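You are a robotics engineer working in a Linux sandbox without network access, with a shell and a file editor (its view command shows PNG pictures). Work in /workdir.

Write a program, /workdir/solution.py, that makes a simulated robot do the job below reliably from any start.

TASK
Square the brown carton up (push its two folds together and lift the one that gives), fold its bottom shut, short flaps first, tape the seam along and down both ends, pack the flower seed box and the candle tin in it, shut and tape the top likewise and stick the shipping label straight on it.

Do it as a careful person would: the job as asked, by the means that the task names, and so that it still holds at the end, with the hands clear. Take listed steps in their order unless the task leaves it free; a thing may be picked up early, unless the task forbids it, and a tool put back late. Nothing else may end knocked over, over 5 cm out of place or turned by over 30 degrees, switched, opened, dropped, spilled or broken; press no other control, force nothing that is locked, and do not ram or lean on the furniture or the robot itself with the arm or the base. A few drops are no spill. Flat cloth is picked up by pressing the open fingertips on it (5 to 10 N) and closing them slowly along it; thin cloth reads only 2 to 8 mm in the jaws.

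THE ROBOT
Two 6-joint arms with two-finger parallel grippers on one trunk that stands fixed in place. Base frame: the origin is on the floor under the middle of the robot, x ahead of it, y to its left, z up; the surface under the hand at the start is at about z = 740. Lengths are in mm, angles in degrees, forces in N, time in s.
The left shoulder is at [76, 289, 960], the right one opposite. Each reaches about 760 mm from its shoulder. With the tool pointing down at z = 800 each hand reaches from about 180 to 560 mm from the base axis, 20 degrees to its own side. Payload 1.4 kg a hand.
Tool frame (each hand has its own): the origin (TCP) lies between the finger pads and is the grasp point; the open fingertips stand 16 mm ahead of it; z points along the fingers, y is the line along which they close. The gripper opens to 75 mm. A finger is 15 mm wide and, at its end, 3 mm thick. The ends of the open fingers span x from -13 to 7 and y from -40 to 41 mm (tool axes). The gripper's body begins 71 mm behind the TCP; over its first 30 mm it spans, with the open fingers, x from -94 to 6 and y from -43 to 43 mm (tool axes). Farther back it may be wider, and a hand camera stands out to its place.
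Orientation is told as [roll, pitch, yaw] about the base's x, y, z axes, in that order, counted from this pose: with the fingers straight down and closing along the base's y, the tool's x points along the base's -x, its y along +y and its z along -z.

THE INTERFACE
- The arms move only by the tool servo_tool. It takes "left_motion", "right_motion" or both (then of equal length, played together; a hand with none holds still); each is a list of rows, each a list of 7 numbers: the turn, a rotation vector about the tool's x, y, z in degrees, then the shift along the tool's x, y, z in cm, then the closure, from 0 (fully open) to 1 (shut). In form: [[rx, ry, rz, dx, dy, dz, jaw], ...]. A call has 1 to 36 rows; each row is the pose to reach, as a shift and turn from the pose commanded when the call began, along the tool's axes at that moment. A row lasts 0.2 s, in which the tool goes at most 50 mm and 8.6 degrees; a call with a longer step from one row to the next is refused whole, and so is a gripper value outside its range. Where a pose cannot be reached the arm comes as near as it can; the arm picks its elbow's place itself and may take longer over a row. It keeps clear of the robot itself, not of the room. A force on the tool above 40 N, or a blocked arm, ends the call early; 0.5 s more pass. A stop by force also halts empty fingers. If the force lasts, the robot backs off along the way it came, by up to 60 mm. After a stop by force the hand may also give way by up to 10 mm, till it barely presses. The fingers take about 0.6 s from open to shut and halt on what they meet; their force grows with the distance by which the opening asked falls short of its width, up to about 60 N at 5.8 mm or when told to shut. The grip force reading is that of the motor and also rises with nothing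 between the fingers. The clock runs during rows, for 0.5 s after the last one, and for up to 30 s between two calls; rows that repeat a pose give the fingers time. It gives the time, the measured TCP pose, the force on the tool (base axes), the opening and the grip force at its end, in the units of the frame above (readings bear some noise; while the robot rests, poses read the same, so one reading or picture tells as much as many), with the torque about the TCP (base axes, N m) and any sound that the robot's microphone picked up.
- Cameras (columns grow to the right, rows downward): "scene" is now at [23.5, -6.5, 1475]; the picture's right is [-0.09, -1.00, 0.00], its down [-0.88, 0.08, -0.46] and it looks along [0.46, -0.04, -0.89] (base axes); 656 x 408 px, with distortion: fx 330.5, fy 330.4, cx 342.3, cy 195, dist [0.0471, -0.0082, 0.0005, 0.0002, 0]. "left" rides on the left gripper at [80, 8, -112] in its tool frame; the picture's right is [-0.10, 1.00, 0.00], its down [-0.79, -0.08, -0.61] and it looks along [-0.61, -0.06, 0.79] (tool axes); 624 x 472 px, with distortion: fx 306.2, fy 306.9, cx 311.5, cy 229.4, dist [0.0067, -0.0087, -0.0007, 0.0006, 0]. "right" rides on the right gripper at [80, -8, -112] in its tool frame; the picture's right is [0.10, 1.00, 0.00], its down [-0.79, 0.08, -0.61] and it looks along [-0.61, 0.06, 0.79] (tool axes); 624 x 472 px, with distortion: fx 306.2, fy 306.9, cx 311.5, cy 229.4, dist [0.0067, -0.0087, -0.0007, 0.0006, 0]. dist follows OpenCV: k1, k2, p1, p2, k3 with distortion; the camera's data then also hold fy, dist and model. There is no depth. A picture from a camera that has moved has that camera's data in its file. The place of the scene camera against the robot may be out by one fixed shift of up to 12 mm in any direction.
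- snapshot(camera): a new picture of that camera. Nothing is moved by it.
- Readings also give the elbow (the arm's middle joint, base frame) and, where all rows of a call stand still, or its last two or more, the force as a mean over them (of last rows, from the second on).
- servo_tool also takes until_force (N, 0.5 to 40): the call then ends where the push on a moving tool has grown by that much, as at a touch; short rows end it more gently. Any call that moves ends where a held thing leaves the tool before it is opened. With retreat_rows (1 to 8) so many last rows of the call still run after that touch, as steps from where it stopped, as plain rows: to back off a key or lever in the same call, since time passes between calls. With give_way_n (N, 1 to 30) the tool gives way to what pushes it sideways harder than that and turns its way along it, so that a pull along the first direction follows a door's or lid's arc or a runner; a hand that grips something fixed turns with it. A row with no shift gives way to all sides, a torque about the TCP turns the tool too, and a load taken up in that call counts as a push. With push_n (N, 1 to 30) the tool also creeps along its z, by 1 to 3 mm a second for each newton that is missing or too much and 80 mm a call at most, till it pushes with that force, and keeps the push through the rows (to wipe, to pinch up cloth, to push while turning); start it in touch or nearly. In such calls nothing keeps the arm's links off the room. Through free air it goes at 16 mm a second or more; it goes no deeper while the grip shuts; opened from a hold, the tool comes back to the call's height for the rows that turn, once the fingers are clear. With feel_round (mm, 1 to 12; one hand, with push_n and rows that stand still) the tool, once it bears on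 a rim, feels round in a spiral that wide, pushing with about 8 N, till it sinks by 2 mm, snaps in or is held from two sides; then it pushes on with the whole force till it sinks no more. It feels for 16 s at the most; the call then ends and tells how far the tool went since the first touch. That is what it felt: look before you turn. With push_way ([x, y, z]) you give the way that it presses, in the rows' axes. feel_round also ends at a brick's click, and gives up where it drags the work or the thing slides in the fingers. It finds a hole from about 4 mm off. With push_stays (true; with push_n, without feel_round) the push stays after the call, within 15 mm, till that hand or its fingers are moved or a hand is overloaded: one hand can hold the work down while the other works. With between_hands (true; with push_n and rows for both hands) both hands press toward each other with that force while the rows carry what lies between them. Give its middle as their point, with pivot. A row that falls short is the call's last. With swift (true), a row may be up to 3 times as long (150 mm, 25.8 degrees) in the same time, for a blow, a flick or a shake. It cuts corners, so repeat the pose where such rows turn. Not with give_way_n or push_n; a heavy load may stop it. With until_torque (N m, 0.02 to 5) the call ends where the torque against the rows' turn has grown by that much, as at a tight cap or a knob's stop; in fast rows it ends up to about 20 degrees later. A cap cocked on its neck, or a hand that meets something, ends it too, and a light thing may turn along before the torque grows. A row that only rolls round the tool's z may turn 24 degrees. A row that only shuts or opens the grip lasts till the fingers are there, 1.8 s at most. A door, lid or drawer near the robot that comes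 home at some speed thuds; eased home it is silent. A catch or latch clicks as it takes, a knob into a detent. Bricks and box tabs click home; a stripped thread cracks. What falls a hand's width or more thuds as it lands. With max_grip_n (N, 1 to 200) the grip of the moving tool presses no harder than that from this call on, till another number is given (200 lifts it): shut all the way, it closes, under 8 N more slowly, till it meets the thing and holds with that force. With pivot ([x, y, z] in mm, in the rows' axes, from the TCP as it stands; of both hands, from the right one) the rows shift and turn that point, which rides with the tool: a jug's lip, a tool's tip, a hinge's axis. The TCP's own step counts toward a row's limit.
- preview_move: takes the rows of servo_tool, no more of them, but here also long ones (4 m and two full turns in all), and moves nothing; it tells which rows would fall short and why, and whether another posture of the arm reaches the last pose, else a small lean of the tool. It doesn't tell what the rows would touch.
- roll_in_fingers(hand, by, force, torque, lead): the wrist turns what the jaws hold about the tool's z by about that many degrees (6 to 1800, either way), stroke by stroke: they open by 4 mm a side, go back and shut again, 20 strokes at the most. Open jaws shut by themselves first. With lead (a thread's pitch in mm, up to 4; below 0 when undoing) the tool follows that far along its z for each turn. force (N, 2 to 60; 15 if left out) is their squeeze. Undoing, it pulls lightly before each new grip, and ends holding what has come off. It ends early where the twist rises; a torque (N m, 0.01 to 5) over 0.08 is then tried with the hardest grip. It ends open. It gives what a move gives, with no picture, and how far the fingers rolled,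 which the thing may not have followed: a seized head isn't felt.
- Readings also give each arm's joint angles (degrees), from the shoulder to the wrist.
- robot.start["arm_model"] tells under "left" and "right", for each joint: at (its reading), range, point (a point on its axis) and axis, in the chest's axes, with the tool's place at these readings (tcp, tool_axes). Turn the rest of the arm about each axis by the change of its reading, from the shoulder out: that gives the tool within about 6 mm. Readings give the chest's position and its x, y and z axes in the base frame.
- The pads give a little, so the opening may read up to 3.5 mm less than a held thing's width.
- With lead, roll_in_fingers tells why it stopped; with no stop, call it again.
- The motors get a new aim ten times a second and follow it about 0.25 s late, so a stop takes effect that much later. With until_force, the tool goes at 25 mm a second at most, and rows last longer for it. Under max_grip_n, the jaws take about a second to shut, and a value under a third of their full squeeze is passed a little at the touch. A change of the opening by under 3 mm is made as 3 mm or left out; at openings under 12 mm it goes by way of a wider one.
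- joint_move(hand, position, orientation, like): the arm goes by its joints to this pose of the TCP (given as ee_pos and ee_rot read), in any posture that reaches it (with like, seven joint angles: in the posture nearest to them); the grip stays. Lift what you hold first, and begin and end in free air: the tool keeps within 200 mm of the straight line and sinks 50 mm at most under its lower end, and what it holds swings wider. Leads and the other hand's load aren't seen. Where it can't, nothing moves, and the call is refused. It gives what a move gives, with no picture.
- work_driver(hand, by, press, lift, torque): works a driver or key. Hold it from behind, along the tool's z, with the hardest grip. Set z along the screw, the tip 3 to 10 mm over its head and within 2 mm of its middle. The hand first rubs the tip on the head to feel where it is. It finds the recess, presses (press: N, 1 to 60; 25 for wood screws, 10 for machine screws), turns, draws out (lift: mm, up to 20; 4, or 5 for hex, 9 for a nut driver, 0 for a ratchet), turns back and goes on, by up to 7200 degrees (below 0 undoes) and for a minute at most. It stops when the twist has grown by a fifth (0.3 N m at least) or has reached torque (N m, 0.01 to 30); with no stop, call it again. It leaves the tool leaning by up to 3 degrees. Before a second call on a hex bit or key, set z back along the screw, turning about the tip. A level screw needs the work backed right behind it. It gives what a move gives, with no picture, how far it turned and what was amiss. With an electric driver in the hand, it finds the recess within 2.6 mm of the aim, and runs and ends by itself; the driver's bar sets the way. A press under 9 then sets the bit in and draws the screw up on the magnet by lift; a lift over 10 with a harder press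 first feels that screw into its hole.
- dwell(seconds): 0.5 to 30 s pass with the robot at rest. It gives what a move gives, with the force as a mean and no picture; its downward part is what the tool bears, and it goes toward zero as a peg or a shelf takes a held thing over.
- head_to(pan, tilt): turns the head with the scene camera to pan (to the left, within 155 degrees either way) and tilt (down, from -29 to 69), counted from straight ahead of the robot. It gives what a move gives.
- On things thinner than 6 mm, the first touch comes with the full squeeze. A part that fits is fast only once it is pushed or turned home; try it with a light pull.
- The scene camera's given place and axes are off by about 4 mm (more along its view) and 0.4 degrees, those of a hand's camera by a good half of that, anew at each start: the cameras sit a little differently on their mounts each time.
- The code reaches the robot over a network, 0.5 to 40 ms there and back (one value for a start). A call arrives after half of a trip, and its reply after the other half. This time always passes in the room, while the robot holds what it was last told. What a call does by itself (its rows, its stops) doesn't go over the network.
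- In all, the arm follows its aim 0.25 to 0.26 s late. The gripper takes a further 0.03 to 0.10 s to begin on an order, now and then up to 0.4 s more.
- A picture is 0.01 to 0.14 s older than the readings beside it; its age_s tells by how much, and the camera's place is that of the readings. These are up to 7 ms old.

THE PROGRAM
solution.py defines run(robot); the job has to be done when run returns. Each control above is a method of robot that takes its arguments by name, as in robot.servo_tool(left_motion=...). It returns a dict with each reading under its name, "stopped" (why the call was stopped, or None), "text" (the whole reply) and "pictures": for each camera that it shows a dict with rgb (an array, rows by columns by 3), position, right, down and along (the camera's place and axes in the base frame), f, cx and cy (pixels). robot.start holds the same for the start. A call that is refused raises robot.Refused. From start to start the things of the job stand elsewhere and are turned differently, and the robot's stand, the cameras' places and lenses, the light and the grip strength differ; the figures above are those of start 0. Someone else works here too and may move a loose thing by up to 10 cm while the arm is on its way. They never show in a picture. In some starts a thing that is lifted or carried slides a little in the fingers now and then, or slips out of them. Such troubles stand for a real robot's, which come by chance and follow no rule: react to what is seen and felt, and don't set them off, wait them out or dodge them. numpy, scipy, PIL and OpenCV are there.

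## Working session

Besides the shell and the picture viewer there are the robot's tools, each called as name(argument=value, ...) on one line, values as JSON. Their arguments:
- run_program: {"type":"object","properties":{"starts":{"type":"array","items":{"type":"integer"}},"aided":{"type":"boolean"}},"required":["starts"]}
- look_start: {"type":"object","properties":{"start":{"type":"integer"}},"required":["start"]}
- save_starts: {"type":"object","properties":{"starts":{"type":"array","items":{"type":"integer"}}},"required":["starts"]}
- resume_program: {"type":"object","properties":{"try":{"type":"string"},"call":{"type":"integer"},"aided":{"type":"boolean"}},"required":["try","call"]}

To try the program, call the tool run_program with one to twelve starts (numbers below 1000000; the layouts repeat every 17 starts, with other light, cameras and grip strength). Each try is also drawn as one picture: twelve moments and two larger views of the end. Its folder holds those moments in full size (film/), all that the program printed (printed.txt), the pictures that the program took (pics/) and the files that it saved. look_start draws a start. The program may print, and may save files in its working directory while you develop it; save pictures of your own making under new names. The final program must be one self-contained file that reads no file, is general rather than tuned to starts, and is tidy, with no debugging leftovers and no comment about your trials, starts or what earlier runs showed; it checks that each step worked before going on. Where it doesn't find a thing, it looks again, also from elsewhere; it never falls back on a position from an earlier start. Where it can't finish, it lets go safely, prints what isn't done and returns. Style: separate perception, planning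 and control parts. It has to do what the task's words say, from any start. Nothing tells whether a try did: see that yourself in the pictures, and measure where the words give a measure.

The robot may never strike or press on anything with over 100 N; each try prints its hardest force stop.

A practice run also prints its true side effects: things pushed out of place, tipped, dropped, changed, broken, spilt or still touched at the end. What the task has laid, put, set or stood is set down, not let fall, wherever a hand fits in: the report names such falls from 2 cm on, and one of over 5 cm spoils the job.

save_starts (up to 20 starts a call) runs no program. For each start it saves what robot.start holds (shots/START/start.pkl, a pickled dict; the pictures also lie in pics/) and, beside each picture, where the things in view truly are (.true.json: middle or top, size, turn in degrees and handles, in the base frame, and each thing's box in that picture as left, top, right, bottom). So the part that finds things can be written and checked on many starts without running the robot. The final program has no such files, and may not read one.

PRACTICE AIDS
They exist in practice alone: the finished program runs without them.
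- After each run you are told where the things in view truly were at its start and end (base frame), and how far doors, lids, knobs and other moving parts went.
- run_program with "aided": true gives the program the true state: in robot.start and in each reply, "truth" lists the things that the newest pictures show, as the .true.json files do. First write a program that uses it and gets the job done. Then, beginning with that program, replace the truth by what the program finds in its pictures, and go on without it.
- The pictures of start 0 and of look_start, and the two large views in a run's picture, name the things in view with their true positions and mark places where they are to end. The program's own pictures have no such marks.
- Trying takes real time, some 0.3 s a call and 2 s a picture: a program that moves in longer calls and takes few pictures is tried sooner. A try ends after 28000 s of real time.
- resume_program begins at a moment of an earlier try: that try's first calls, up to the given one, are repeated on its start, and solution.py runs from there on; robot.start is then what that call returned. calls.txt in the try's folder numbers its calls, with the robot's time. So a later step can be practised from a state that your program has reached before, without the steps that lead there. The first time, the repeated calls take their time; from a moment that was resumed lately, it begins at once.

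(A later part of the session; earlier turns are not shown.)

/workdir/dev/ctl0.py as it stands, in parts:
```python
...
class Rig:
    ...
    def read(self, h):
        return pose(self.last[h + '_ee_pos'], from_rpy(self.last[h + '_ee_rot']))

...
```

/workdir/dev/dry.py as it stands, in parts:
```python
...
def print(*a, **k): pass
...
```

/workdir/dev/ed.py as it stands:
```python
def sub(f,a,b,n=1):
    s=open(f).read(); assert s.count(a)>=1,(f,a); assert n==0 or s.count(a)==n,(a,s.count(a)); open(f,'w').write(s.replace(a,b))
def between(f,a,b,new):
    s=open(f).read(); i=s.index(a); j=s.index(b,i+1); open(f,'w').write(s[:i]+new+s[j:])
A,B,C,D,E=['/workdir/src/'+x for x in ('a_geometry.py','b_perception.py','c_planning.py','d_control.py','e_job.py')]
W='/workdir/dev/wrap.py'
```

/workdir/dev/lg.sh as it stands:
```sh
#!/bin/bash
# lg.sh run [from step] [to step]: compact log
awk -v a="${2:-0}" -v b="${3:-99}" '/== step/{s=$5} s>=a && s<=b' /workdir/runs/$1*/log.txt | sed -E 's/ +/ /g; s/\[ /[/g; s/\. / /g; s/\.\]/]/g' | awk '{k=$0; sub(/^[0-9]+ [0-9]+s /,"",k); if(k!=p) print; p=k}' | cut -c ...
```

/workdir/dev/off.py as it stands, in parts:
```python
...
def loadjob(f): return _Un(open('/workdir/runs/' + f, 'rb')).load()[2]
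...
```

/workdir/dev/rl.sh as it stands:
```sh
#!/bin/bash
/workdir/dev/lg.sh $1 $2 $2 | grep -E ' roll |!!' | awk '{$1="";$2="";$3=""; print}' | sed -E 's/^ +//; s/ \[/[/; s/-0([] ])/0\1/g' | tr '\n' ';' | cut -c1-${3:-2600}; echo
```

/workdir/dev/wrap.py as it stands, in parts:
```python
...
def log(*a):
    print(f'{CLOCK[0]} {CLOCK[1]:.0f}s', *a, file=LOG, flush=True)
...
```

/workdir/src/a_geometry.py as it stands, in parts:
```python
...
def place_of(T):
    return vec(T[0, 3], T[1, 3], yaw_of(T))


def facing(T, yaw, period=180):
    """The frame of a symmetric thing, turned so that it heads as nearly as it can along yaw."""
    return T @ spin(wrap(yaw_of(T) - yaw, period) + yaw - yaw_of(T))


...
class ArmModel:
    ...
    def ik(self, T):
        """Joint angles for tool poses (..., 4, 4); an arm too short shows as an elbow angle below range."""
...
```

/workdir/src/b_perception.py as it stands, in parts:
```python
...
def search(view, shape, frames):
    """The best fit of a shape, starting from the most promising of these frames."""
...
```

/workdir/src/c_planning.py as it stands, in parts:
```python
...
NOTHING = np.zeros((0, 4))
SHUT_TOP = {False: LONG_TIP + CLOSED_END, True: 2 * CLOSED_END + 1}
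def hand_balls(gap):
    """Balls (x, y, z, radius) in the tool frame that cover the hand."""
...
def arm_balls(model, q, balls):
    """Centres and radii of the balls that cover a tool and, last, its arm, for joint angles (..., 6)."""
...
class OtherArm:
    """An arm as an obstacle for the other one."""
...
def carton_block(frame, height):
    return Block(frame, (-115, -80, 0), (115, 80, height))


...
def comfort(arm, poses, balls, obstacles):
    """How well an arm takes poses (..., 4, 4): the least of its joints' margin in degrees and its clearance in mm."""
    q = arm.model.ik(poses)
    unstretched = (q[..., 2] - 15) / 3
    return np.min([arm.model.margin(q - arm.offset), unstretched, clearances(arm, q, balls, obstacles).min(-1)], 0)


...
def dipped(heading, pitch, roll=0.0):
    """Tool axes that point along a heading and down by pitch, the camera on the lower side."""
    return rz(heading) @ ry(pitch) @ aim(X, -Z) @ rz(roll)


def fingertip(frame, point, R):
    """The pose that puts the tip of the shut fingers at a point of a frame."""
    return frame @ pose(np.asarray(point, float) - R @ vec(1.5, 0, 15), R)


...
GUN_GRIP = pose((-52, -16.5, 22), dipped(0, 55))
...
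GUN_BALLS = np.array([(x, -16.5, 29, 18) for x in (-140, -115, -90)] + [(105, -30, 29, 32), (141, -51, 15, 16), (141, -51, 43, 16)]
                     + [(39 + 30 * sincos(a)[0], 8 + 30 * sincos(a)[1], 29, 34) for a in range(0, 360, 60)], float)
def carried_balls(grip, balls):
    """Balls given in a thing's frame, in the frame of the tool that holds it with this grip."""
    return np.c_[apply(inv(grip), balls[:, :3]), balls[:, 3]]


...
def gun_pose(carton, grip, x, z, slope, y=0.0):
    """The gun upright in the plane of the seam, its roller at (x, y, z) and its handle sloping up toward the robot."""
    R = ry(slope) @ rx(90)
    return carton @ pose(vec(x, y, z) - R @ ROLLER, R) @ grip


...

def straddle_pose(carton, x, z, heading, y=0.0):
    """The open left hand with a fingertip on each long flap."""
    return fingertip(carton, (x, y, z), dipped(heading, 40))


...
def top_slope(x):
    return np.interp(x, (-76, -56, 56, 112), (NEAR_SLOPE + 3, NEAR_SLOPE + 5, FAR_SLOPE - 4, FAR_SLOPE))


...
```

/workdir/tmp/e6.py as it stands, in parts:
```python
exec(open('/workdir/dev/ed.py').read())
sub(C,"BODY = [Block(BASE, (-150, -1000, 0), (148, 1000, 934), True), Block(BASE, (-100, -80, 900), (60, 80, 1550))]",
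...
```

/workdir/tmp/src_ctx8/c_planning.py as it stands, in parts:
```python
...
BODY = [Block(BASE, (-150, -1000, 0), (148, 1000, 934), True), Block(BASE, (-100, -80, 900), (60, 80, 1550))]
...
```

```bash
cd /workdir && cat dev/wrap.py; cat tmp/cl.py; ls runs/081_start44 runs/081_start48; df -h . | tail -1
```

```text
# ---- dev wrapper
import pickle, os, time, traceback
np.set_printoptions(precision=1, suppress=True, linewidth=200)
LOG = open('log.txt', 'w')
def log(*a):
    print(f'{CLOCK[0]} {CLOCK[1]:.0f}s', *a, file=LOG, flush=True)
CLOCK = [0, 0.0]
TRUTH = {}
class Proxy:
    def __init__(s, robot): s._r = robot; s.start = robot.start; s.Refused = robot.Refused
    def __getattr__(s, n):
        f = getattr(s._r, n)
        def call(**k):
            r = f(**k); CLOCK[0] += 1
            if 'time_s' in r: CLOCK[1] = r['time_s']
            if n == 'preview_move' and 'fall short' in r['text']: log('SHORT', r['text'][:170])
            if r.get('stopped'): log('STOP', r['stopped'][:150])
            if r.get('heard') and r['heard'] not in ('rip', 'snap'): log('HEARD', r['heard'])
            if n == 'snapshot':
                TRUTH.update({t['name']: t for t in r.get('truth') or []}); s.last = r
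                if k['camera'] == 'scene' and r.get('truth'): log('   pic', brief(r['truth']))
            if n == 'servo_tool':
                s.forces = {h: np.array(r[h + '_force']) for h in HANDS}
                for h in HANDS:
                    if np.linalg.norm(s.forces[h]) > 28: log('FORCE', h, ints(s.forces[h]), 'at', ints(r[h + '_ee_pos']), 'q', ints(r[h + '_joint angles']))
            return r
        return call
def brief(truth):
    out = {}
    for t in truth:
        n = t['name']
        if 'now' in t:
            k = ''.join(x[0] for x in n.split()[2:4]).upper().replace('W', 'w'); v = t['now']
            if k == 'Bw': v = 180 - v
            if k[1] == 'w': k = 'w'
            if abs(v) > 1.5: out[k] = f'{k}={v:.0f}'
        elif n == 'brown carton': out['~'] = f"c{[int(x) for x in t['centre']]} y{t['yaw']:.0f} t{t['tilt']}"
    return ' '.join(out[k] for k in sorted(out))
def true_of(name):
    t = TRUTH.get(name)
    return vec(*t['centre'][:2], t['yaw']) if t else None
def traced(cls, name, show):
    f = getattr(cls, name)
    def g(self, *a, **k):
        r = f(self, *a, **k); m = show(self, r, *a, **k)
        if m is not None: log(name, *m)
        return r
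    setattr(cls, name, g)
traced(Job, 'find', lambda j, r, name, *a, **k: (name, place_of(r.frame), np.round(r.extra), f'q{r.quality:.2f}', *(['true', true_of(name)] if name in TRUTH else [])))
traced(Job, 'approach', lambda j, r, hand, name, *a: (hand, name, place_of(r)))
traced(Job, 'observe', lambda j, r, *a: (r,) if len(a) > 1 else None)
traced(Rig, 'held_up', lambda g, r, hand, by: (ints(g.arm[hand].lag),))
traced(Rig, 'grip', lambda g, r, hand, f: (hand, r))
traced(Rig, 'insist', lambda g, r, ways, *a, **k: (round(r), *[f'{g.arm[h].push @ w:.1f}/{np.linalg.norm(g.arm[h].lag):.0f}' for h, w in ways.items()]))
traced(Calibration, 'extended', lambda _, r, *a: (lambda c: (c.places[-1] - true_of('brown carton') if TRUTH else c.places[-1], ''.join(n[0] for n in r[1]), 'L', c.x[:6], c.x[6:9], round(c.x[15], 1), 'R', c.x[16:22], c.x[22:25], round(c.x[31], 1), round(c.x[38], 3)))(r[0]))
traced(Job, 'plan_places', lambda j, r: ([place_of(getattr(j.places, k)).round().astype(int).tolist() for k in ('flat', 'bottom_across', 'bottom_along', 'top_across', 'top_along')],))
traced(Job, 'best_grip', lambda j, r, hand, item, *a: (hand, item.name, round(r[1], 1)))
traced(Taping, 'roll', lambda t, r, x, z, *a, **k: (round(x), z, (t.roller() - [0, 0, t.top]).round(), ''.join(w[0] for w in r)))
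_find_label, _plan_label = find_label, plan_label
def find_label(v, f):
    r = _find_label(v, f); log('label', place_of(r), 'z', round(r[2, 3] - TABLE, 1)); return r
_refine, _tape_length, _find_roller = refine, tape_length, find_roller
def tape_length(*a):
    r = _tape_length(*a); log('tape length', round(r - LONG)); return r
def find_roller(*a):
    r = _find_roller(*a); log('roller off', r); return r
def refine(*a, **k):
    r = _refine(*a, **k)
    import sys
    if sys._getframe(1).f_code.co_name in ('confirm', 'approach', 'descend', 'find_roller'): log('  refit', f'q{r.quality:.2f} d{apart(r.frame, a[2]):.0f}')
    return r
STEP = [0]
def ints(v): return ','.join(str(int(round(x))) for x in v)
traced(Rig, 'play', lambda g, r, paths, *a, **k: [f"{h[0].upper()} {ints(apply(g.arm[h].pose, g.arm[h].point))} lag {ints(g.arm[h].lag)} F {ints(g.robot.forces[h])} |" for h in paths] if STEP[0] in VERBOSE else None)
def touch(g, r, paths, *a, **k):
    tips = {h: apply(g.arm[h].goal, (1.5, 0, 15))[2] - TABLE for h in paths}
    if len(paths) == 2 and max(tips.values()) < 2 and g.left.push[2] < -1.5:
        return ['TOUCH'] + [(apply(g.arm[h].pose, (1.5, 0, 15)) - apply(g.arm[h].goal, (1.5, 0, 15)) * (1, 1, 0) - TABLE * Z) for h in HANDS]
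traced(Rig, 'play', touch)
_settle = Rig.settle
def settle(g, *hs, **k):
    try: _settle(g, *hs, **k)
    except Trouble: log('settle', *[(h, ints(g.arm[h].goal[:3, 3]), 'lag', ints(g.arm[h].lag), ints(g.arm[h].q - g.arm[h].offset)) for h in hs]); raise
Rig.settle = settle
_print = print
def print(*a, **k):
    if 'file' not in k: log('!!', *a)
    _print(*a, **k)
class Pick(pickle.Pickler):
    def persistent_id(s, o):
        if isinstance(o, Proxy): return 'robot'
        if callable(o) and getattr(o, '__name__', '') in globals() and not isinstance(o, type): return o.__name__
        if isinstance(o, type) and globals().get(o.__name__) is o: return o.__name__
        if isinstance(o, View): return 'None'
def run(robot):
    robot = Proxy(robot); first = 0
    if robot.start['time_s'] > 0.5:
        class Un(pickle.Unpickler):
            def persistent_load(s, n): return robot if n == 'robot' else None if n == 'None' else globals()[n]
        first, CLOCK[:], job = Un(open(RESUME, 'rb')).load()
        fresh = make_items()
        for a, b in zip(job.items, fresh): a.way, a.lean, a.force, a.off_middle = b.way, b.lean, b.force, b.off_middle
        if first <= 6: job.rig.calibration.tips = {}
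        job.rest = dict(PARK)
        job.__dict__.setdefault('clutter', [])
        if 'fixup' in globals(): fixup(job)
    else:
        job = Job(robot)
    steps = job.steps()
    for i, (name, step) in list(enumerate(steps))[first:LAST]:
        Pick(open(f'state{i}.pkl', 'wb')).dump((i, CLOCK, job))
        STEP[0] = i; log('== step', i, name); _print(f'[{i}:{CLOCK[0]}]', end=' ')
        try:
            if not job.attempt(step):
                print('not done:', name); return
        except Exception:
            print(traceback.format_exc()[-700:]); return
    Pick(open(f'state{i + 1}.pkl', 'wb')).dump((i + 1, CLOCK, job))
    print('end', CLOCK)
exec(open('/workdir/dev/off.py').read())
def gap(job,L,R,gun=False):
    l,r=job.rig.left,job.rig.right
    o=OtherArm(r.model,r.model.ik(R),21,carried_balls(GUN_GRIP,GUN_BALLS) if gun else NOTHING)
    c,rad=arm_balls(l.model,l.model.ik(L),hand_balls(75))
    d=np.linalg.norm(c[:,None]-o.centres,axis=-1)-o.radii-rad[:,None]
    return int(d.min())
job=loadjob('077_start36/state10.pkl')
for C,top in ((facing(job.carton.frame,0),SHUT_TOP[False]),(job.places.top_along,SHUT_TOP[True])):
    R=gun_pose(C,GUN_GRIP,62,top+9,top_slope(62))
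    for h,p in ((-35,45),(-45,45),(-35,40),(-45,40),(-55,40)):
        print(h,p,[(x,gap(job,straddle_pose(C,x,top+8,h,p),R),gap(job,straddle_pose(C,x,top+8,h,p),R,True),int(comfort(job.rig.left,straddle_pose(C,x,top+2,h,p),hand_balls(75),[*BODY,carton_block(C,top-40)]))) for x in (-10,-20,-35)])
    print('exit',[(gap(job,L,R),gap(job,L,R,True)) for L in (straddle_pose(C,-25,top+14,y=10),straddle_pose(C,-30,top+22,y=30),straddle_pose(C,-30,top+35,y=60),straddle_pose(C,-20,top+80,y=150))])
    for x in (-76,-100):
        R=gun_pose(C,GUN_GRIP,x,top+9,top_slope(x))
        print('second',x,[(gap(job,L,R),gap(job,L,R,True)) for L in (straddle_pose(C,58,top+35,-65,40),straddle_pose(C,58,top+2,-65,40))])
runs/081_start44:
calls.txt
film.png
log.txt
printed.txt
solution.py
state0.pkl
state1.pkl
state2.pkl
state3.pkl
state4.pkl
state5.pkl
state6.pkl
state7.pkl
state8.pkl
state9.pkl

runs/081_start48:
calls.txt
film.png
log.txt
printed.txt
solution.py
state0.pkl
state1.pkl
state10.pkl
state11.pkl
state12.pkl
state13.pkl
state14.pkl
state15.pkl
state2.pkl
state3.pkl
state4.pkl
state5.pkl
state6.pkl
state7.pkl
state8.pkl
state9.pkl
/dev/vda        252G  2.2G   79G   3% /
```

```bash
cd /workdir && for s in 44 47 48 49; do echo "--- $s"; cat runs/081_start$s/printed.txt | cut -c1-1200; done; dev/lg.sh 081_start44 7 7 | head -70
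```

```text
--- 44
[0:0] [1:6] [2:51] [3:51] [4:94] [5:139] [6:165] [7:211] trouble: stopped in row 5 (right hand): the force on the tool passed its limit at 40 N (the readings are from after the stop)
[8:379] [9:405] trouble: the carton has been moved
trouble: the carton has been moved
not done: fold the bottom shut
--- 47
[0:0] [1:6] [2:51] [3:51] [4:90] [5:131] [6:157] [7:203] [8:252] [9:276] [10:422] [11:596] trouble: the right arm has no free way
trouble: the right arm has no free way
trouble: the right arm has no free way
trouble: the right arm has no free way
trouble: the right arm has no free way
not done: turn the carton over
--- 48
[0:0] [1:6] [2:51] [3:51] [4:131] [5:176] [6:222] [7:267] [8:316] [9:336] [10:474] [11:677] [12:753] [13:797] [14:838] [15:988] trouble: the right arm has no free way
trouble: the right arm has no free way
trouble: the right arm has no free way
trouble: the right arm has no free way
trouble: the right arm has no free way
trouble: stopped in row 1 (right hand): the arm was blocked (arm near the robot's body)
trouble: stopped in row 2 (right hand): the arm was blocked (arm near the robot's body)
trouble: the right arm has no free way
trouble: the right arm has no free way
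trouble: the right arm has no free way
trouble: the right arm has no free way
trouble: the right arm has no free way
trouble: the right arm has no free way
trouble: the right arm has no free way
trouble: the right arm has no free way
trouble: the right arm has no free way
trouble: the right arm has no free way
trouble: the right arm has no free way
not done: tape the top
--- 49
[0:0] [1:6] [2:51] [3:51] [4:51] [5:51] [6:77] [7:123] [8:176] [9:198] [10:378] trouble: the tape does not come off the roll
[11:874] trouble: the right arm has no free way
trouble: the right arm has no free way
trouble: the right arm has no free way
trouble: the right arm has no free way
trouble: the right arm has no free way
not done: turn the carton over
211 277s == step 7 square the carton up
211 277s find carton [419.2 -95.2 -83.6] [] q0.97
211 277s observe flat
211 277s find carton [419.2 -95.2 -83.6] [] q0.97
224 308s pic w=2 c[421, -94, 742] y-83 t0
224 308s refit q0.97 d2
226 310s play TOUCH [-5.4 2.1 -1.7] [2.8 -1.7 8.5]
228 312s play TOUCH [-5.6 3.8 -0.8] [1.5 5.8 9.2]
238 319s STOP stopped in row 5 (right hand): the force on the tool passed its limit at 40 N (the readings are from after the stop); the commanded pose is now the me
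240 321s !! trouble: stopped in row 5 (right hand): the force on the tool passed its limit at 40 N (the readings are from after the stop)
253 333s pic w=9 c[393, -81, 742] y-82 t0
253 333s find carton [393.5 -82.9 -81.7] [] q0.93
253 333s observe flat
253 333s find carton [393.5 -82.9 -81.7] [] q0.93
262 345s pic w=9 c[393, -81, 742] y-82 t0
262 345s refit q0.93 d5
264 346s play TOUCH [-2.9 1.1 -1.4] [-0 -0.6 8 ]
266 348s play TOUCH [-4.5 -4.3 0.5] [-1 10.5 9.3]
302 397s pic w=18 c[339, 88, 742] y-75 t0
302 397s find carton [342.5 84.2 -74 ] [] q0.83
302 397s observe flat
302 397s find carton [342.5 84.2 -74 ] [] q0.83
313 410s pic w=5 c[339, 90, 746] y-74 t2
313 410s refit q0.95 d6
326 425s pic w=2 c[408, -91, 742] y-85 t0
326 425s find carton [406.7 -92.5 -85.5] [] q0.97
326 425s observe flat
326 425s find carton [406.7 -92.5 -85.5] [] q0.97
339 438s pic w=2 c[408, -91, 742] y-85 t0
339 438s refit q0.97 d3
341 440s play TOUCH [0.6 1.2 -1.8] [0.6 -0.4 8.3]
343 441s play TOUCH [-1.3 -0.6 -1.1] [0.7 1.9 9.1]
379 490s pic w=93 c[385, -116, 742] y-89 t0
379 490s find carton [384.6 -116.8 0.9] [92] q0.96
379 490s observe lying
```

```bash
cd /workdir && grep -n "straddle_pose\|self.hold(\|self.let_go(" runs/077_start36/solution.py runs/076_start22/solution.py | cut -c1-220; grep -n -A3 "^def straddle_pose" runs/077_start36/solution.py; for r in 081_start48 ; do dev/rl.sh $r 15; done; dev/rl.sh 081_start50 15;  dev/rl.sh 077_start33 15
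```

```text
runs/077_start36/solution.py:1157:def straddle_pose(carton, x, z, heading=-35.0, pitch=45.0, y=0.0):
runs/077_start36/solution.py:1174:                left=[straddle_pose(carton, -20, top + 70), straddle_pose(carton, -20, top), straddle_pose(carton, 58, top, -65, 40)])
runs/077_start36/solution.py:1558:        rig.travel('left', straddle_pose(self.carton, x, self.top + lift, heading, pitch), [*self.obstacles, block], OPENING)
runs/077_start36/solution.py:1560:        rig.move(dict(left=straddle_pose(self.carton, x, self.top + 2, heading, pitch)), 8, push=dict(left=-13 * Z))
runs/077_start36/solution.py:1633:            self.hold(-20, -35, 45, 75)
runs/077_start36/solution.py:1637:            self.let_go(straddle_pose(self.carton, -50, self.top + 50), straddle_pose(self.carton, -20, self.top + 80, y=150))
runs/077_start36/solution.py:1641:        self.hold(58, -65, 40, 35)
runs/077_start36/solution.py:1644:        self.let_go(straddle_pose(self.carton, 30, self.top + 70, -65, 40, 100))
runs/076_start22/solution.py:1157:def straddle_pose(carton, x, z, heading=-35.0, pitch=45.0, y=0.0):
runs/076_start22/solution.py:1174:                left=[straddle_pose(carton, -20, top + 70), straddle_pose(carton, -20, top), straddle_pose(carton, 58, top, -65, 40)])
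runs/076_start22/solution.py:1558:        rig.travel('left', straddle_pose(self.carton, x, self.top + lift, heading, pitch), [*self.obstacles, block], OPENING)
runs/076_start22/solution.py:1560:        rig.move(dict(left=straddle_pose(self.carton, x, self.top + 2, heading, pitch)), 8, push=dict(left=-13 * Z))
runs/076_start22/solution.py:1633:            self.hold(-20, -35, 45, 75)
runs/076_start22/solution.py:1637:            self.let_go(straddle_pose(self.carton, -50, self.top + 50), straddle_pose(self.carton, -20, self.top + 80, y=150))
runs/076_start22/solution.py:1641:        self.hold(58, -65, 40, 35)
runs/076_start22/solution.py:1644:        self.let_go(straddle_pose(self.carton, 30, self.top + 70, -65, 40, 100))
1157:def straddle_pose(carton, x, z, heading=-35.0, pitch=45.0, y=0.0):
1158-    """The open left hand with a fingertip on each long flap."""
1159-    return fingertip(carton, (x, y, z), dipped(heading, pitch))
1160-
122 -52[136 -1 -49];125 -52[127 2 -46];125 -42[110 2 -43];125 -32[109 0 -33];125 -22[109 1 -28];125 -12[109 -1 -16];127 -10[114 -2 -16];127 16[113 0 12];102 16[87 0 12];102 9[94 2 11];102 9[92 1 9] r;90 9[73 1 9] r;78 9[61 0 9];66 9[50 0 9] r;58 9[47 -3 9];46 9[29 0 9] r;34 9[16 1 9] r;22 9[4 0 9];10 9[-9 0 8] r;-2 9[-20 0 8] r;-14 9[-31 0 8];-26 9[-44 0 8] r;-38 9[-56 -1 8] r;-50 9[-66 1 7];-62 9[-79 0 8] r;-74 9[-91 0 7] r;-76 9[-93 0 7];-88 9[-105 0 7];-100 9[-118 0 7] r;-102 16[-114 -3 14];-133 16[-147 1 13];-133 -17[-145 0 -20];-120 -17[-138 2 -23];-123 -18[-134 -2 -21];-123 -26[-135 -2 -29];-123 -35[-136 1 -37];-123 -44[-135 0 -46];-123 -53[-136 0 -55];-123 -60[-136 1 -62];-123 -60[-137 2 -62] s;-140 -55[-150 -1 -52];-76 16[-73 -1 18];-76 9[-74 0 11];-76 9[-80 1 5] r;-88 9[-93 1 4] r;-100 9[-110 1 2];-102 16[-99 -3 11];-133 16[-128 1 12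];-133 -17[-139 -3 -2];-120 -17[-147 -9 -17];-123 -18[-114 1 -22] r;-123 -26[-114 2 -30];-123 -35[-127 -5 -48];-123 -44[-127 -10 -60];-123 -53[-127 -10 -72] r;-123 -60[-114 15 -68] sr;-140 -55[-121 -3 -65];trouble: the right arm has no free way;trouble: the right arm has no free way;-76 16[-76 -1 14];-76 9[-77 1 8];-76 9[-77 0 6] r;-88 9[-92 1 6] r;-100 9[-104 0 6];-102 16[-101 -1 15];-133 16[-132 1 16];-133 -17[-143 -1 3];-120 -17[-140 -4 1];-123 -18[-112 3 -10];-123 -26[-113 2 -19];-123 -35[-126 -3 -40];-123 -44[-128 -14 -54];-123 -53[-127 -20 -64];-123 -60[-114 15 -59] sr;-140 -55[-134 4 -66];trouble: the right arm has no free way;trouble: the right arm has no free way;trouble: the right arm has no free way;trouble: stopped in row 1 (right hand): the arm was blocked (arm near the robot's body);trouble: stopped in row 2 (right hand): the arm was blocked (arm near the robot's body);trouble: the right arm has no free way;trouble: the right arm has no free way;trouble: the right arm has no free way;trouble: the right arm has no free way;trouble: the right arm has no free way;trouble: the right arm has no free way;trouble: the right arm has no free way;trouble: the right arm has no free way;trouble: the right arm has no free way;trouble: the right arm has no free way;trouble: the right arm has no free way;not done: tape the top;

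122 -52[134 -2 -49];125 -52[127 1 -48];125 -42[125 -1 -40];125 -32[123 0 -33];125 -22[122 0 -24] r;125 -12[122 0 -14] r;127 -10[127 -1 -9];127 16[126 1 17];102 16[103 -1 15];102 9[103 1 11] r;102 9[101 -1 9];90 9[85 0 9] r;78 9[74 0 9];66 9[61 0 9] r;58 9[53 1 9];46 9[39 0 8];34 9[27 0 8] r;22 9[16 -1 8] r;10 9[3 0 8];-2 9[-10 0 7] r;-14 9[-22 -1 7] r;-26 9[-34 0 7];-38 9[-47 -1 6] r;-50 9[-59 1 6] r;-62 9[-71 0 6];-74 9[-83 0 6] r;-76 9[-85 0 6];-88 9[-98 0 6] r;-100 9[-110 -2 6];-102 16[-103 0 15];-133 16[-132 2 18];-133 -17[-131 0 -16];-120 -17[-125 0 -21];-123 -18[-121 -2 -18] r;-123 -26[-121 -1 -26] r;-123 -35[-121 -1 -35];-123 -44[-122 1 -45] r;-123 -53[-121 0 -52];-123 -60[-121 0 -59] sr;-140 -55[-136 -9 -67];trouble: the right arm has no free way;
```

```bash
cd /workdir && cat > tmp/st.py <<'E'
import re,glob
for f in sorted(glob.glob('/workdir/runs/0[78]*/log.txt')):
    step=0; out={}
    for l in open(f):
        m=re.search(r'== step (\d+)',l)
        if m: step=int(m[1])
        m=re.search(r' roll (-?\d+) (-?\d+) \[\s*(-?\d+)\.\s+(-?\d+)\.\s+(-?\d+)\.\] ?(\w*)',l)
        if m:
            x,z=int(m[1]),int(m[2]); o=out.setdefault(step,[])
            if (x,z)==(125,-12): o.append(f'F{m[3]}')
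            if x==125 and m[6]: o.append('r')
            if (x,z)==(-123,-44): o.append(f'N{m[3]}')
    if out: print(f.split('/')[-2],{k:' '.join(v) for k,v in out.items()})
E
python3 tmp/st.py
```

```text
071_start18 {10: 'r F123 N-121', 15: 'r F124 r N-123'}
072_start17 {10: 'r F125 N-118', 15: 'r F126 r N-119'}
072_start21 {10: 'r F121 N-82 N-122', 15: 'r F124 r N-119'}
072_start23 {10: 'r F120 r N-122', 15: 'r F123 r N-121'}
074_start22 {10: 'r r F125 N-115', 15: 'r r F128 N-114'}
074_start24 {10: 'r F126 r N-114', 15: 'r F128 r N-117'}
074_start25 {10: 'r F124 N-117', 15: 'r r F128 N-115'}
077_start26 {10: 'r F126 N-113', 15: 'r F127 N-117'}
077_start27 {10: 'r F124 N-115'}
077_start28 {10: 'r F122 r N-119', 15: 'r F123 r N-122'}
077_start29 {10: 'r F122 N-122', 15: 'r F124 N-122'}
077_start32 {10: 'r F122 N-120'}
077_start33 {10: 'r F123 r N-119'}
077_start36 {10: 'r F126'}
081_start39 {10: 'r r F119 N-120', 15: 'r F119 r N-126'}
081_start47 {10: 'F112 N-132'}
081_start48 {10: 'F109 N-134', 15: 'F109 N-135 N-127 N-128'}
081_start49 {10: 'F108 N-137 r F117 r N-124 F105'}
081_start50 {10: 'F114 N-127', 15: 'r F122 r N-122'}
081_start53 {10: 'r r F115 N-119', 15: 'r F118 r N-125'}
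081_start54 {10: 'r F119 r N-124', 15: 'r F116 N-129'}
```

```bash
cd /workdir && cat > tmp/e.py <<'E'
exec(open('/workdir/dev/ed.py').read())
sub(C,'''def straddle_pose(carton, x, z, heading, y=0.0):
    """The open left hand with a fingertip on each long flap."""
    return fingertip(carton, (x, y, z), dipped(heading, 40))
''','''FIRST_HOLD, SECOND_HOLD = dipped(-35, 47), dipped(-65, 40)
''')
E
cat > tmp/cl.py <<'E'
exec(open('/workdir/dev/off.py').read())
def sp(C,x,z,h,p,y=0): return fingertip(C,(x,y,z),dipped(h,p))
def gap(job,L,R,gun=False):
    l,r=job.rig.left,job.rig.right
    o=OtherArm(r.model,r.model.ik(R),21,carried_balls(GUN_GRIP,GUN_BALLS) if gun else NOTHING)
    c,rad=arm_balls(l.model,l.model.ik(L),hand_balls(75))
    d=np.linalg.norm(c[:,None]-o.centres,axis=-1)-o.radii-rad[:,None]
    return int(d.min())
job=loadjob('077_start36/state10.pkl')
for C,top in ((facing(job.carton.frame,0),SHUT_TOP[False]),(job.places.top_along,SHUT_TOP[True])):
    print(place_of(C))
    R=gun_pose(C,GUN_GRIP,54,top+9,top_slope(58))
    for h,p in ((-35,40),(-35,45),(-35,48),(-45,45),(-45,48),(-55,48),(-65,48)):
        print(h,p,[(x,gap(job,sp(C,x,top+8,h,p),R),gap(job,sp(C,x,top+8,h,p),R,True),int(comfort(job.rig.left,sp(C,x,top+2,h,p),hand_balls(75),[*BODY,carton_block(C,top-40)]))) for x in (-10,-20,-30,-40)])
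    for h,p in ((-35,40),(-35,46),(-45,46)):
        print('exit',h,p,[(gap(job,L,R),gap(job,L,R,True),int(comfort(job.rig.left,L,hand_balls(75),BODY))) for L in (sp(C,x,top+z,h,p,y) for x,y,z in ((-35, 30, 24), (-35, 60, 38), (-20, 150, 80),(-50,0,50),(-30,0,75)))])
E
python3 tmp/cl.py
```

```text
[ 421.3 -132.9    1.6]
-35 40 [(-10, 33, 9, 23), (-20, 39, 16, 24), (-30, 43, 24, 24), (-40, 48, 32, 25)]
-35 45 [(-10, 27, 0, 20), (-20, 30, 6, 21), (-30, 34, 14, 22), (-40, 39, 23, 22)]
-35 48 [(-10, 24, -5, 19), (-20, 26, 1, 19), (-30, 29, 9, 20), (-40, 34, 17, 21)]
-45 45 [(-10, 26, -6, 21), (-20, 30, 0, 22), (-30, 33, 8, 23), (-40, 35, 15, 23)]
-45 48 [(-10, 24, -12, 19), (-20, 26, -5, 20), (-30, 29, 3, 21), (-40, 31, 9, 22)]
-55 48 [(-10, 24, -18, 20), (-20, 26, -10, 20), (-30, 27, -6, 21), (-40, 28, -1, 22)]
-65 48 [(-10, 24, -23, 19), (-20, 26, -18, 20), (-30, 26, -17, 21), (-40, 25, -12, 21)]
exit -35 40 [(44, 44, 26), (55, 55, 28), (92, 92, 30), (29, 29, 23), (11, 11, 20)]
exit -35 46 [(34, 34, 23), (43, 43, 25), (82, 82, 27), (16, 16, 19), (1, 1, 16)]
exit -45 46 [(34, 31, 24), (45, 45, 25), (92, 92, 27), (9, 9, 20), (0, 0, 17)]
[ 420. -110.   12.]
-35 40 [(-10, 33, 9, 27), (-20, 39, 16, 27), (-30, 43, 24, 27), (-40, 48, 32, 28)]
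-35 45 [(-10, 27, 0, 25), (-20, 30, 6, 25), (-30, 34, 14, 25), (-40, 39, 23, 26)]
-35 48 [(-10, 24, -5, 23), (-20, 26, 1, 24), (-30, 29, 9, 24), (-40, 34, 17, 24)]
-45 45 [(-10, 26, -6, 26), (-20, 30, 0, 26), (-30, 33, 8, 27), (-40, 35, 15, 27)]
-45 48 [(-10, 24, -12, 24), (-20, 26, -5, 25), (-30, 29, 3, 25), (-40, 31, 9, 26)]
-55 48 [(-10, 24, -18, 25), (-20, 26, -10, 25), (-30, 27, -6, 26), (-40, 28, -1, 26)]
-65 48 [(-10, 24, -23, 25), (-20, 26, -18, 25), (-30, 26, -17, 26), (-40, 25, -12, 26)]
exit -35 40 [(44, 44, 30), (55, 55, 32), (92, 92, 36), (29, 29, 26), (11, 11, 25)]
exit -35 46 [(34, 34, 27), (43, 43, 30), (82, 82, 34), (16, 16, 24), (1, 1, 22)]
exit -45 46 [(34, 31, 28), (45, 45, 31), (92, 92, 34), (9, 9, 25), (0, 0, 23)]
```

```bash
cd /workdir; dev/rl.sh 081_start50 10 1200
```

```text
122 -52[131 0 -51];125 -52[115 4 -50];125 -42[114 2 -45];125 -32[114 1 -34];125 -22[114 -1 -24];125 -12[114 0 -15];127 -10[120 -2 -13];127 16[118 0 17];102 16[92 0 14];102 9[95 1 13];102 9[95 -1 11] r;90 9[80 0 11] r;78 9[66 0 11];66 9[53 0 11] r;58 9[43 -1 11] r;46 9[29 0 11];34 9[20 0 10] r;22 9[7 0 10] r;10 9[-8 0 10];-2 9[-19 -1 9] r;-14 9[-31 0 9] r;-26 9[-42 -1 9];-38 9[-55 0 8] r;-50 9[-67 0 8] r;-62 9[-78 -1 8];-74 9[-90 0 7] r;-76 9[-93 1 7];-88 9[-105 0 5] r;-100 9[-117 0 5];-102 16[-111 0 15];-133 16[-142 2 17];-133 -17[-142 -4 -17];-120 -17[-134 2 -23];-123 -18[-128 -2 -16] r;-123 -26[-127 1 -20];-123 -35[-126 1 -28] r;-123 -44[-127 1 -37];-123 -53[-126 0 -46] r;-123 -60[-127 0 -53];-123 -60[-127 -1 -59];-123 -60[-128 0 -58] s;-140 -55[-146 0 -52];
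```

```bash
cd /workdir && dev/lg.sh 081_start47 11 11 | head -24; grep -n "class Match" -A75 src/b_perception.py
```

```text
596 669s == step 11 turn the carton over
596 669s find carton [406.3 -150.4 1.4] [94 91 84 80] q0.93
609 683s pic BB=90 FB=90 LB=90 RB=90 w=92 c[403, -73, 866] y-179 t90
609 683s refit q0.92 d2
638 708s pic BB=90 w=92 c[391, -73, 854] y91 t88
638 708s find carton [381.4 -158.3 1.9] [95 76 85 81] q0.82
638 708s observe inverted
643 717s SHORT right hand would fall short: row 6 (row 6: the arm would meet the robot's body; short by 6.0 mm and 1.0 degrees; no clear posture reaches the last pose from here; it does
647 720s SHORT right hand would fall short: row 1 (row 1: the arm would meet the robot's body; short by 12.0 mm and 1.0 degrees; no clear posture reaches the last pose from here; it doe
651 722s SHORT right hand would fall short: row 1 (row 1: the arm would meet the robot's body; short by 20.0 mm and 2.0 degrees; no clear posture reaches the last pose from here; it doe
655 725s SHORT right hand would fall short: row 1 (row 1: the arm would meet the robot's body; short by 23.0 mm and 3.0 degrees; no clear posture reaches the last pose from here; it doe
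658 726s pic BB=90 FB=90 LB=90 RT=6 w=92 c[396, -70, 854] y92 t88
658 726s refit q0.80 d8
659 726s SHORT right hand would fall short: row 1, 2, 3 (row 1: the arm would meet the robot's body; short by 21.0 mm and 2.0 degrees; no clear posture reaches the last pose from here; 
663 728s SHORT right hand would fall short: row 1, 2, 3, 4 (row 1: the arm would meet the robot's body; short by 21.0 mm and 2.0 degrees; no clear posture reaches the last pose from her
667 731s SHORT right hand would fall short: row 1 (row 1: the arm would meet the robot's body; short by 17.0 mm and 2.0 degrees; another posture of the arm reaches the last pose)
693 754s pic BB=90 LB=90 RT=5 w=92 c[298, -80, 792] y4 t90
693 754s find carton [297.8 -156.3 2.6] [90 88 91 91] q0.86
693 754s observe inverted
694 754s SHORT right hand would fall short: row 12, 13, 14, 15 (row 12: the arm would meet the robot's body; short by 18.0 mm and 5.0 degrees; no clear posture reaches the last pose fro
695 754s SHORT right hand would fall short: row 12, 13, 14, 15 (row 12: the arm would meet the robot's body; short by 21.0 mm and 6.0 degrees; no clear posture reaches the last pose fro
699 754s !! trouble: the right arm has no free way
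700 754s pic BB=90 LB=90 RT=5 w=92 c[298, -80, 792] y4 t90
700 754s find carton [297.5 -156.2 2.6] [91 89 91 92] q0.86
186:class Match:
187-    """Scores a shape against a part of a picture."""
188-
189-    def __init__(self, view, shape, frame, margin):
190-        self.view = view
191-        layers = shape()
192-        points = apply(frame, np.vstack([solid for solids in layers.values() for solid in solids]))
193-        px = view.project(np.vstack([points + margin * d for d in (X, -X, Y, -Y)]))
194-        size = vec(*view.warm.shape[::-1])
195-        self.low = np.clip(px.min(0), 0, size - 8)
196-        span = np.clip(px.max(0), self.low + 7, size - 1) - self.low
197-        self.zoom = min(4.0, 420 / span.max())
198-        warp = np.c_[self.zoom * np.eye(2), -self.zoom * self.low]
199-        size = tuple(int(n) for n in span * self.zoom)
200-        self.maps = {kind: cv2.warpAffine(view.maps[kind], warp, size) for kind in layers}
201-
202-    def masks(self, layers, frame):
203-        for kind, solids in layers.items():
204-            mask = np.zeros(self.maps[kind].shape, np.uint8)
205-            px = (self.view.project(apply(frame, np.vstack(solids))) - self.low) * self.zoom * 16
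206-            for outline in np.split(px.clip(-1e6, 1e6).astype(np.int32), np.cumsum([len(s) for s in solids[:-1]])):
207-                cv2.fillConvexPoly(mask, cv2.convexHull(outline), 1, shift=4)
208-            yield self.maps[kind], mask
209-
210-    def score(self, layers, frame):
211-        return sum(cv2.mean(image, mask)[0] * cv2.countNonZero(mask) for image, mask in self.masks(layers, frame))
212-
213-    def share_seen(self, layers, frame):
214-        image, mask = next(self.masks(layers, frame))
215-        return np.count_nonzero(image[mask > 0]) / max(cv2.countNonZero(mask), 1)
216-
217-    def quality(self, layers, frame):
218-        """Near 1 where the shape's first layer is filled and the picture shows no more of that kind round it."""
219-        inside, rims = [], []
220-        for image, mask in self.masks(layers, frame):
221-            rim = cv2.dilate(mask, np.ones((15, 15), np.uint8)) - cv2.dilate(mask, np.ones((5, 5), np.uint8))
222-            seen = (image != 0).astype(np.uint8)
223-            enough = cv2.countNonZero(mask & seen) > 0.3 * max(cv2.countNonZero(mask), 50)
224-            inside.append(cv2.mean(image, mask & seen)[0] if enough else -1)
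225-            rims.append(cv2.mean(image, rim & seen)[0])
226-        return 0.5 * inside[0] + 0.2 * np.mean(inside) - 0.3 * rims[0]
227-
228-
229-class Seen:
230-    """A shape as it was found: its frame, its other parameters, how well it fits and how many pixels it explains."""
231-
232-    def __init__(self, frame, extra, quality, pixels=0.0):
233-        self.frame, self.extra, self.quality, self.pixels = frame, extra, quality, pixels
234-
235-
236-def refine(view, shape, frame, extra=(), spread=(), margin=40.0):
237-    """Fits a shape's place on the table, and its other parameters, from a guess nearby."""
238-    start, scale = np.r_[0.0, 0.0, 0.0, extra], np.r_[8.0, 8.0, 5.0, spread]
239-    match = Match(view, lambda: shape(*extra), frame, margin)
240-    fixed = shape(*extra)
241-    weight = 0.001 * max(match.score(fixed, frame), 1.0)
242-
243-    def state(y):
244-        x = start + y * scale
245-        return shape(*x[3:]) if len(extra) else fixed, frame @ pose((x[0], x[1], 0), rz(x[2]))
246-
247-    y = np.zeros(len(start))
248-    for width in (1.5, -0.5):
249-        y = minimize(lambda y: weight * (y[3:] @ y[3:]) - match.score(*state(y)), y, method='Nelder-Mead',
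250-                     options=dict(initial_simplex=y + np.vstack([0 * y, width * np.eye(len(y))]),
251-                                  xatol=0.03, fatol=np.inf, maxfev=60 * len(y))).x
252-    return Seen(state(y)[1], (start + y * scale)[3:], match.quality(*state(y)), match.score(*state(y)) / match.zoom ** 2)
253-
254-
255-def probes(solids):
256-    """Points spread through convex solids."""
257-    points = []
258-    for solid in solids:
259-        outer = solid[::len(solid) // 8]
260-        between = (outer + np.roll(outer, 3, 0)) / 2
261-        points += [solid.mean(0) + share * (p - solid.mean(0)) for p, share in ((outer, 0.85), (outer, 0.45), (between, 0.8))]
```

```bash
cd /workdir && grep -n "^def \|^class " src/b_perception.py | tr '\n' ' '; echo; sed -n '/^def lying_shape/,/^def box_shape/p;/^def refine/,/^def find_box/p' src/b_perception.py
```

```text
10:def sample(image, px, outside=np.nan): 19:class View: 112:def carton_solids(corner=90.0, upper=(0, 0, 0, 0), lower=(0, 0, 0, 0)): 132:def flat_shape(): 136:def lying_shape(corner=90.0): 143:def standing_shape(taped): 151:def tumbled_shape(): 157:def box_shape(): 161:def tin_shape(): 165:def spare_roll_shape(): 169:def gun_shape(): 176:def label_shape(height): 180:def feeder_shape(): 186:class Match: 229:class Seen: 236:def refine(view, shape, frame, extra=(), spread=(), margin=40.0): 255:def probes(solids): 265:def promise(view, layers, frames): 271:def search(view, shape, frames): 284:def around(places, reach, step, yaws): 291:def find_carton(view, shape, near, yaws, extra, spread): 305:def find_box(view): 309:def find_tin(view): 313:def find_gun(view): 318:def find_spare_roll(view): 322:def find_feeder(view): 326:def find_label(view, feeder): 337:def find_roller(view, empty, gun): 350:def find_poster(view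): 366:def find_left_edge(view): 373:def tape_length(view, carton, top): 384:class TableMap: 415:def flat_outline(): 439:def flat_edges(view, camera, carton, reach): 447:def flat_misfit(view, camera, carton, edges): 452:def find_flat_carton(view): 467:def find_fingertips(views): 483:class Sighting: 508:class Calibration: 
def lying_shape(corner=90.0):
    """The open tube on a long wall; the frame lies under that wall's middle, x along the tube."""
    s, c = sincos(corner)
    middle = pose((0, -SHORT / 2 * c, (SHORT * s + CARD) / 2), np.column_stack([-Y, Z, -X]))
    return dict(card=[apply(middle, solid) for solid in carton_solids(corner)])


def standing_shape(taped):
    """The carton with its tube upright, on open flaps or on its taped bottom; x along the seam."""
    def shape(corner=90.0, short=0.0, left=0.0, right=0.0):
        solids = carton_solids(corner, (short, left, short, right), (90,) * 4 if taped else (0,) * 4)
        return dict(card=[solid + (CLOSED_END if taped else LONG_TIP) * Z for solid in solids])
    return shape


def tumbled_shape():
    """The carton on an end wall, its open top toward -x; the frame lies under that wall's middle."""
    middle = pose((0, 0, (LONG + CARD) / 2), np.column_stack([Z, Y, -X]))
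    return dict(card=[apply(middle, solid) for solid in carton_solids(90, (0,) * 4, (90,) * 4)])


def box_shape():
def refine(view, shape, frame, extra=(), spread=(), margin=40.0):
    """Fits a shape's place on the table, and its other parameters, from a guess nearby."""
    start, scale = np.r_[0.0, 0.0, 0.0, extra], np.r_[8.0, 8.0, 5.0, spread]
    match = Match(view, lambda: shape(*extra), frame, margin)
    fixed = shape(*extra)
    weight = 0.001 * max(match.score(fixed, frame), 1.0)

    def state(y):
        x = start + y * scale
        return shape(*x[3:]) if len(extra) else fixed, frame @ pose((x[0], x[1], 0), rz(x[2]))

    y = np.zeros(len(start))
    for width in (1.5, -0.5):
        y = minimize(lambda y: weight * (y[3:] @ y[3:]) - match.score(*state(y)), y, method='Nelder-Mead',
                     options=dict(initial_simplex=y + np.vstack([0 * y, width * np.eye(len(y))]),
                                  xatol=0.03, fatol=np.inf, maxfev=60 * len(y))).x
    return Seen(state(y)[1], (start + y * scale)[3:], match.quality(*state(y)), match.score(*state(y)) / match.zoom ** 2)


def probes(solids):
    """Points spread through convex solids."""
    points = []
    for solid in solids:
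        outer = solid[::len(solid) // 8]
        between = (outer + np.roll(outer, 3, 0)) / 2
        points += [solid.mean(0) + share * (p - solid.mean(0)) for p, share in ((outer, 0.85), (outer, 0.45), (between, 0.8))]
    return np.vstack(points)


def promise(view, layers, frames):
    """A quick score of a shape in each of many frames."""
    return sum(view.read(kind, probes(solids) @ frames[:, :3, :3].transpose(0, 2, 1) + frames[:, None, :3, 3]).mean(1)
               for kind, solids in layers.items())


def search(view, shape, frames):
    """The best fit of a shape, starting from the most promising of these frames."""
    layers, frames = shape(), np.array(frames).reshape(-1, 4, 4)
    if not len(frames):
        return Seen(None, (), -1.0)
    tries = []
    for i in np.argsort(-promise(view, layers, frames))[:400]:
        if len(tries) < 3 and all(apart(frames[i], frame, 60) > 35 for frame in tries):
            tries.append(frames[i])
    best = max((refine(view, shape, frame) for frame in tries), key=lambda seen: seen.quality)
    return refine(view, shape, best.frame)


def around(places, reach, step, yaws):
    """Frames on the table in a grid round each place."""
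    k = np.arange(-reach, reach + 1, step)
    turns = [on_table(0, 0, yaw) for yaw in yaws]
    return [shift(p[0] + x, p[1] + y, 0) @ turn for p in places for x in k for y in k for turn in turns]


def find_carton(view, shape, near, yaws, extra, spread):
    """The opened carton near a frame; its outlines at different yaws are alike, so several are fitted."""
    layers = shape(*extra)
    match = Match(view, lambda: layers, near, 200)
    tries = []
    for yaw in yaws:
        frames = np.array(around([near[:3, 3]], 156, 12, [yaw]))
        tries.append(max(frames[np.argsort(-promise(view, layers, frames))[:15]], key=lambda frame: match.score(layers, frame)))
    tries = sorted(tries, key=lambda frame: -match.score(layers, frame))[:3]
    fits = [refine(view, shape, refine(view, lambda: layers, frame).frame, extra, spread) for frame in tries]
    best = max(fits, key=lambda seen: seen.pixels)
    return refine(view, shape, best.frame, best.extra, spread)


def find_box(view):
```

```bash
cd /workdir && sed -n '/^def tape_length/,/^class TableMap/p' src/b_perception.py; grep -h -B2 "observe tumbled" runs/0[78]*/log.txt | grep -v "observe\|^--" | sed -E 's/ +/ /g' | cut -d' ' -f3- | paste - - | cut -c1-150
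```

```text
def tape_length(view, carton, top):
    """How far the tape is seen to run from the far end of the seam, along it and on down the near wall."""
    red, blue, _ = view.tones
    way = np.arange(8.0, LONG + 70, 4)
    middle = np.c_[np.maximum(LONG / 2 - way, -LONG / 2 - 2), 0 * way, top - np.maximum(way - LONG, 0)]
    on, off = (sample(0.35 * red - 0.94 * blue, view.project(apply(carton, middle[:, None] + np.outer(ys, Y))))
               for ys in ((-10, -6, 6, 10), (-52, -44, 44, 52)))
    bare = ndimage.binary_opening(~(np.median(on, 1) > np.median(off, 1) + 0.06), np.ones(4))
    return way[np.argmax(np.r_[bare[:-1], True])] - 2


class TableMap:
pic w=88 c[472, -47, 854] y-89 t92	find carton [ 473.7 -126.2 -1.5] [] q0.68
pic w=88 c[459, -54, 854] y-86 t92	find carton [ 469.8 -130.7 5.4] [] q0.73
pic w=88 c[463, -56, 854] y-89 t92	find carton [ 467.4 -135. 0.1] [] q0.85
pic w=88 c[459, -55, 854] y-86 t92	find carton [ 465.9 -133.1 2.8] [] q0.84
pic w=89 c[460, -49, 854] y-90 t91	find carton [ 462.2 -125.9 -1.4] [] q0.88
pic w=88 c[459, -52, 854] y-89 t92	find carton [ 462.4 -130.1 -0. ] [] q0.89
pic w=88 c[457, -53, 854] y-90 t92	find carton [ 459. -130.1 0.1] [] q0.85
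pic w=90 c[456, -54, 854] y-89 t90	find carton [ 457.8 -130.5 0.5] [] q0.93
pic w=89 c[462, -53, 854] y-91 t91	find carton [ 463.6 -134. -1.4] [] q0.82
pic w=88 c[461, -55, 854] y-89 t92	find carton [ 464.8 -132. 0.2] [] q0.83
pic w=87 c[460, -53, 854] y-89 t93	find carton [ 463.3 -132.6 0.8] [] q0.85
pic w=88 c[454, -49, 854] y-89 t92	find carton [ 460.3 -129.8 0. ] [] q0.86
pic w=88 c[444, -51, 854] y-90 t92	find carton [ 445.4 -128.6 -0.3] [] q0.85
pic w=91 c[451, -52, 854] y90 t89	find carton [ 452.5 -127.1 -2. ] [] q0.86
pic w=91 c[442, -56, 854] y92 t89	find carton [ 444. -132.6 0.6] [] q0.89
pic w=91 c[441, -68, 854] y90 t89	find carton [ 442.8 -142.7 -0.9] [] q0.85
pic w=92 c[457, -55, 854] y89 t88	find carton [ 457. -130.6 -2.3] [] q0.81
pic w=88 c[445, -81, 854] y-89 t92	find carton [ 449.6 -159.2 0.5] [] q0.90
```

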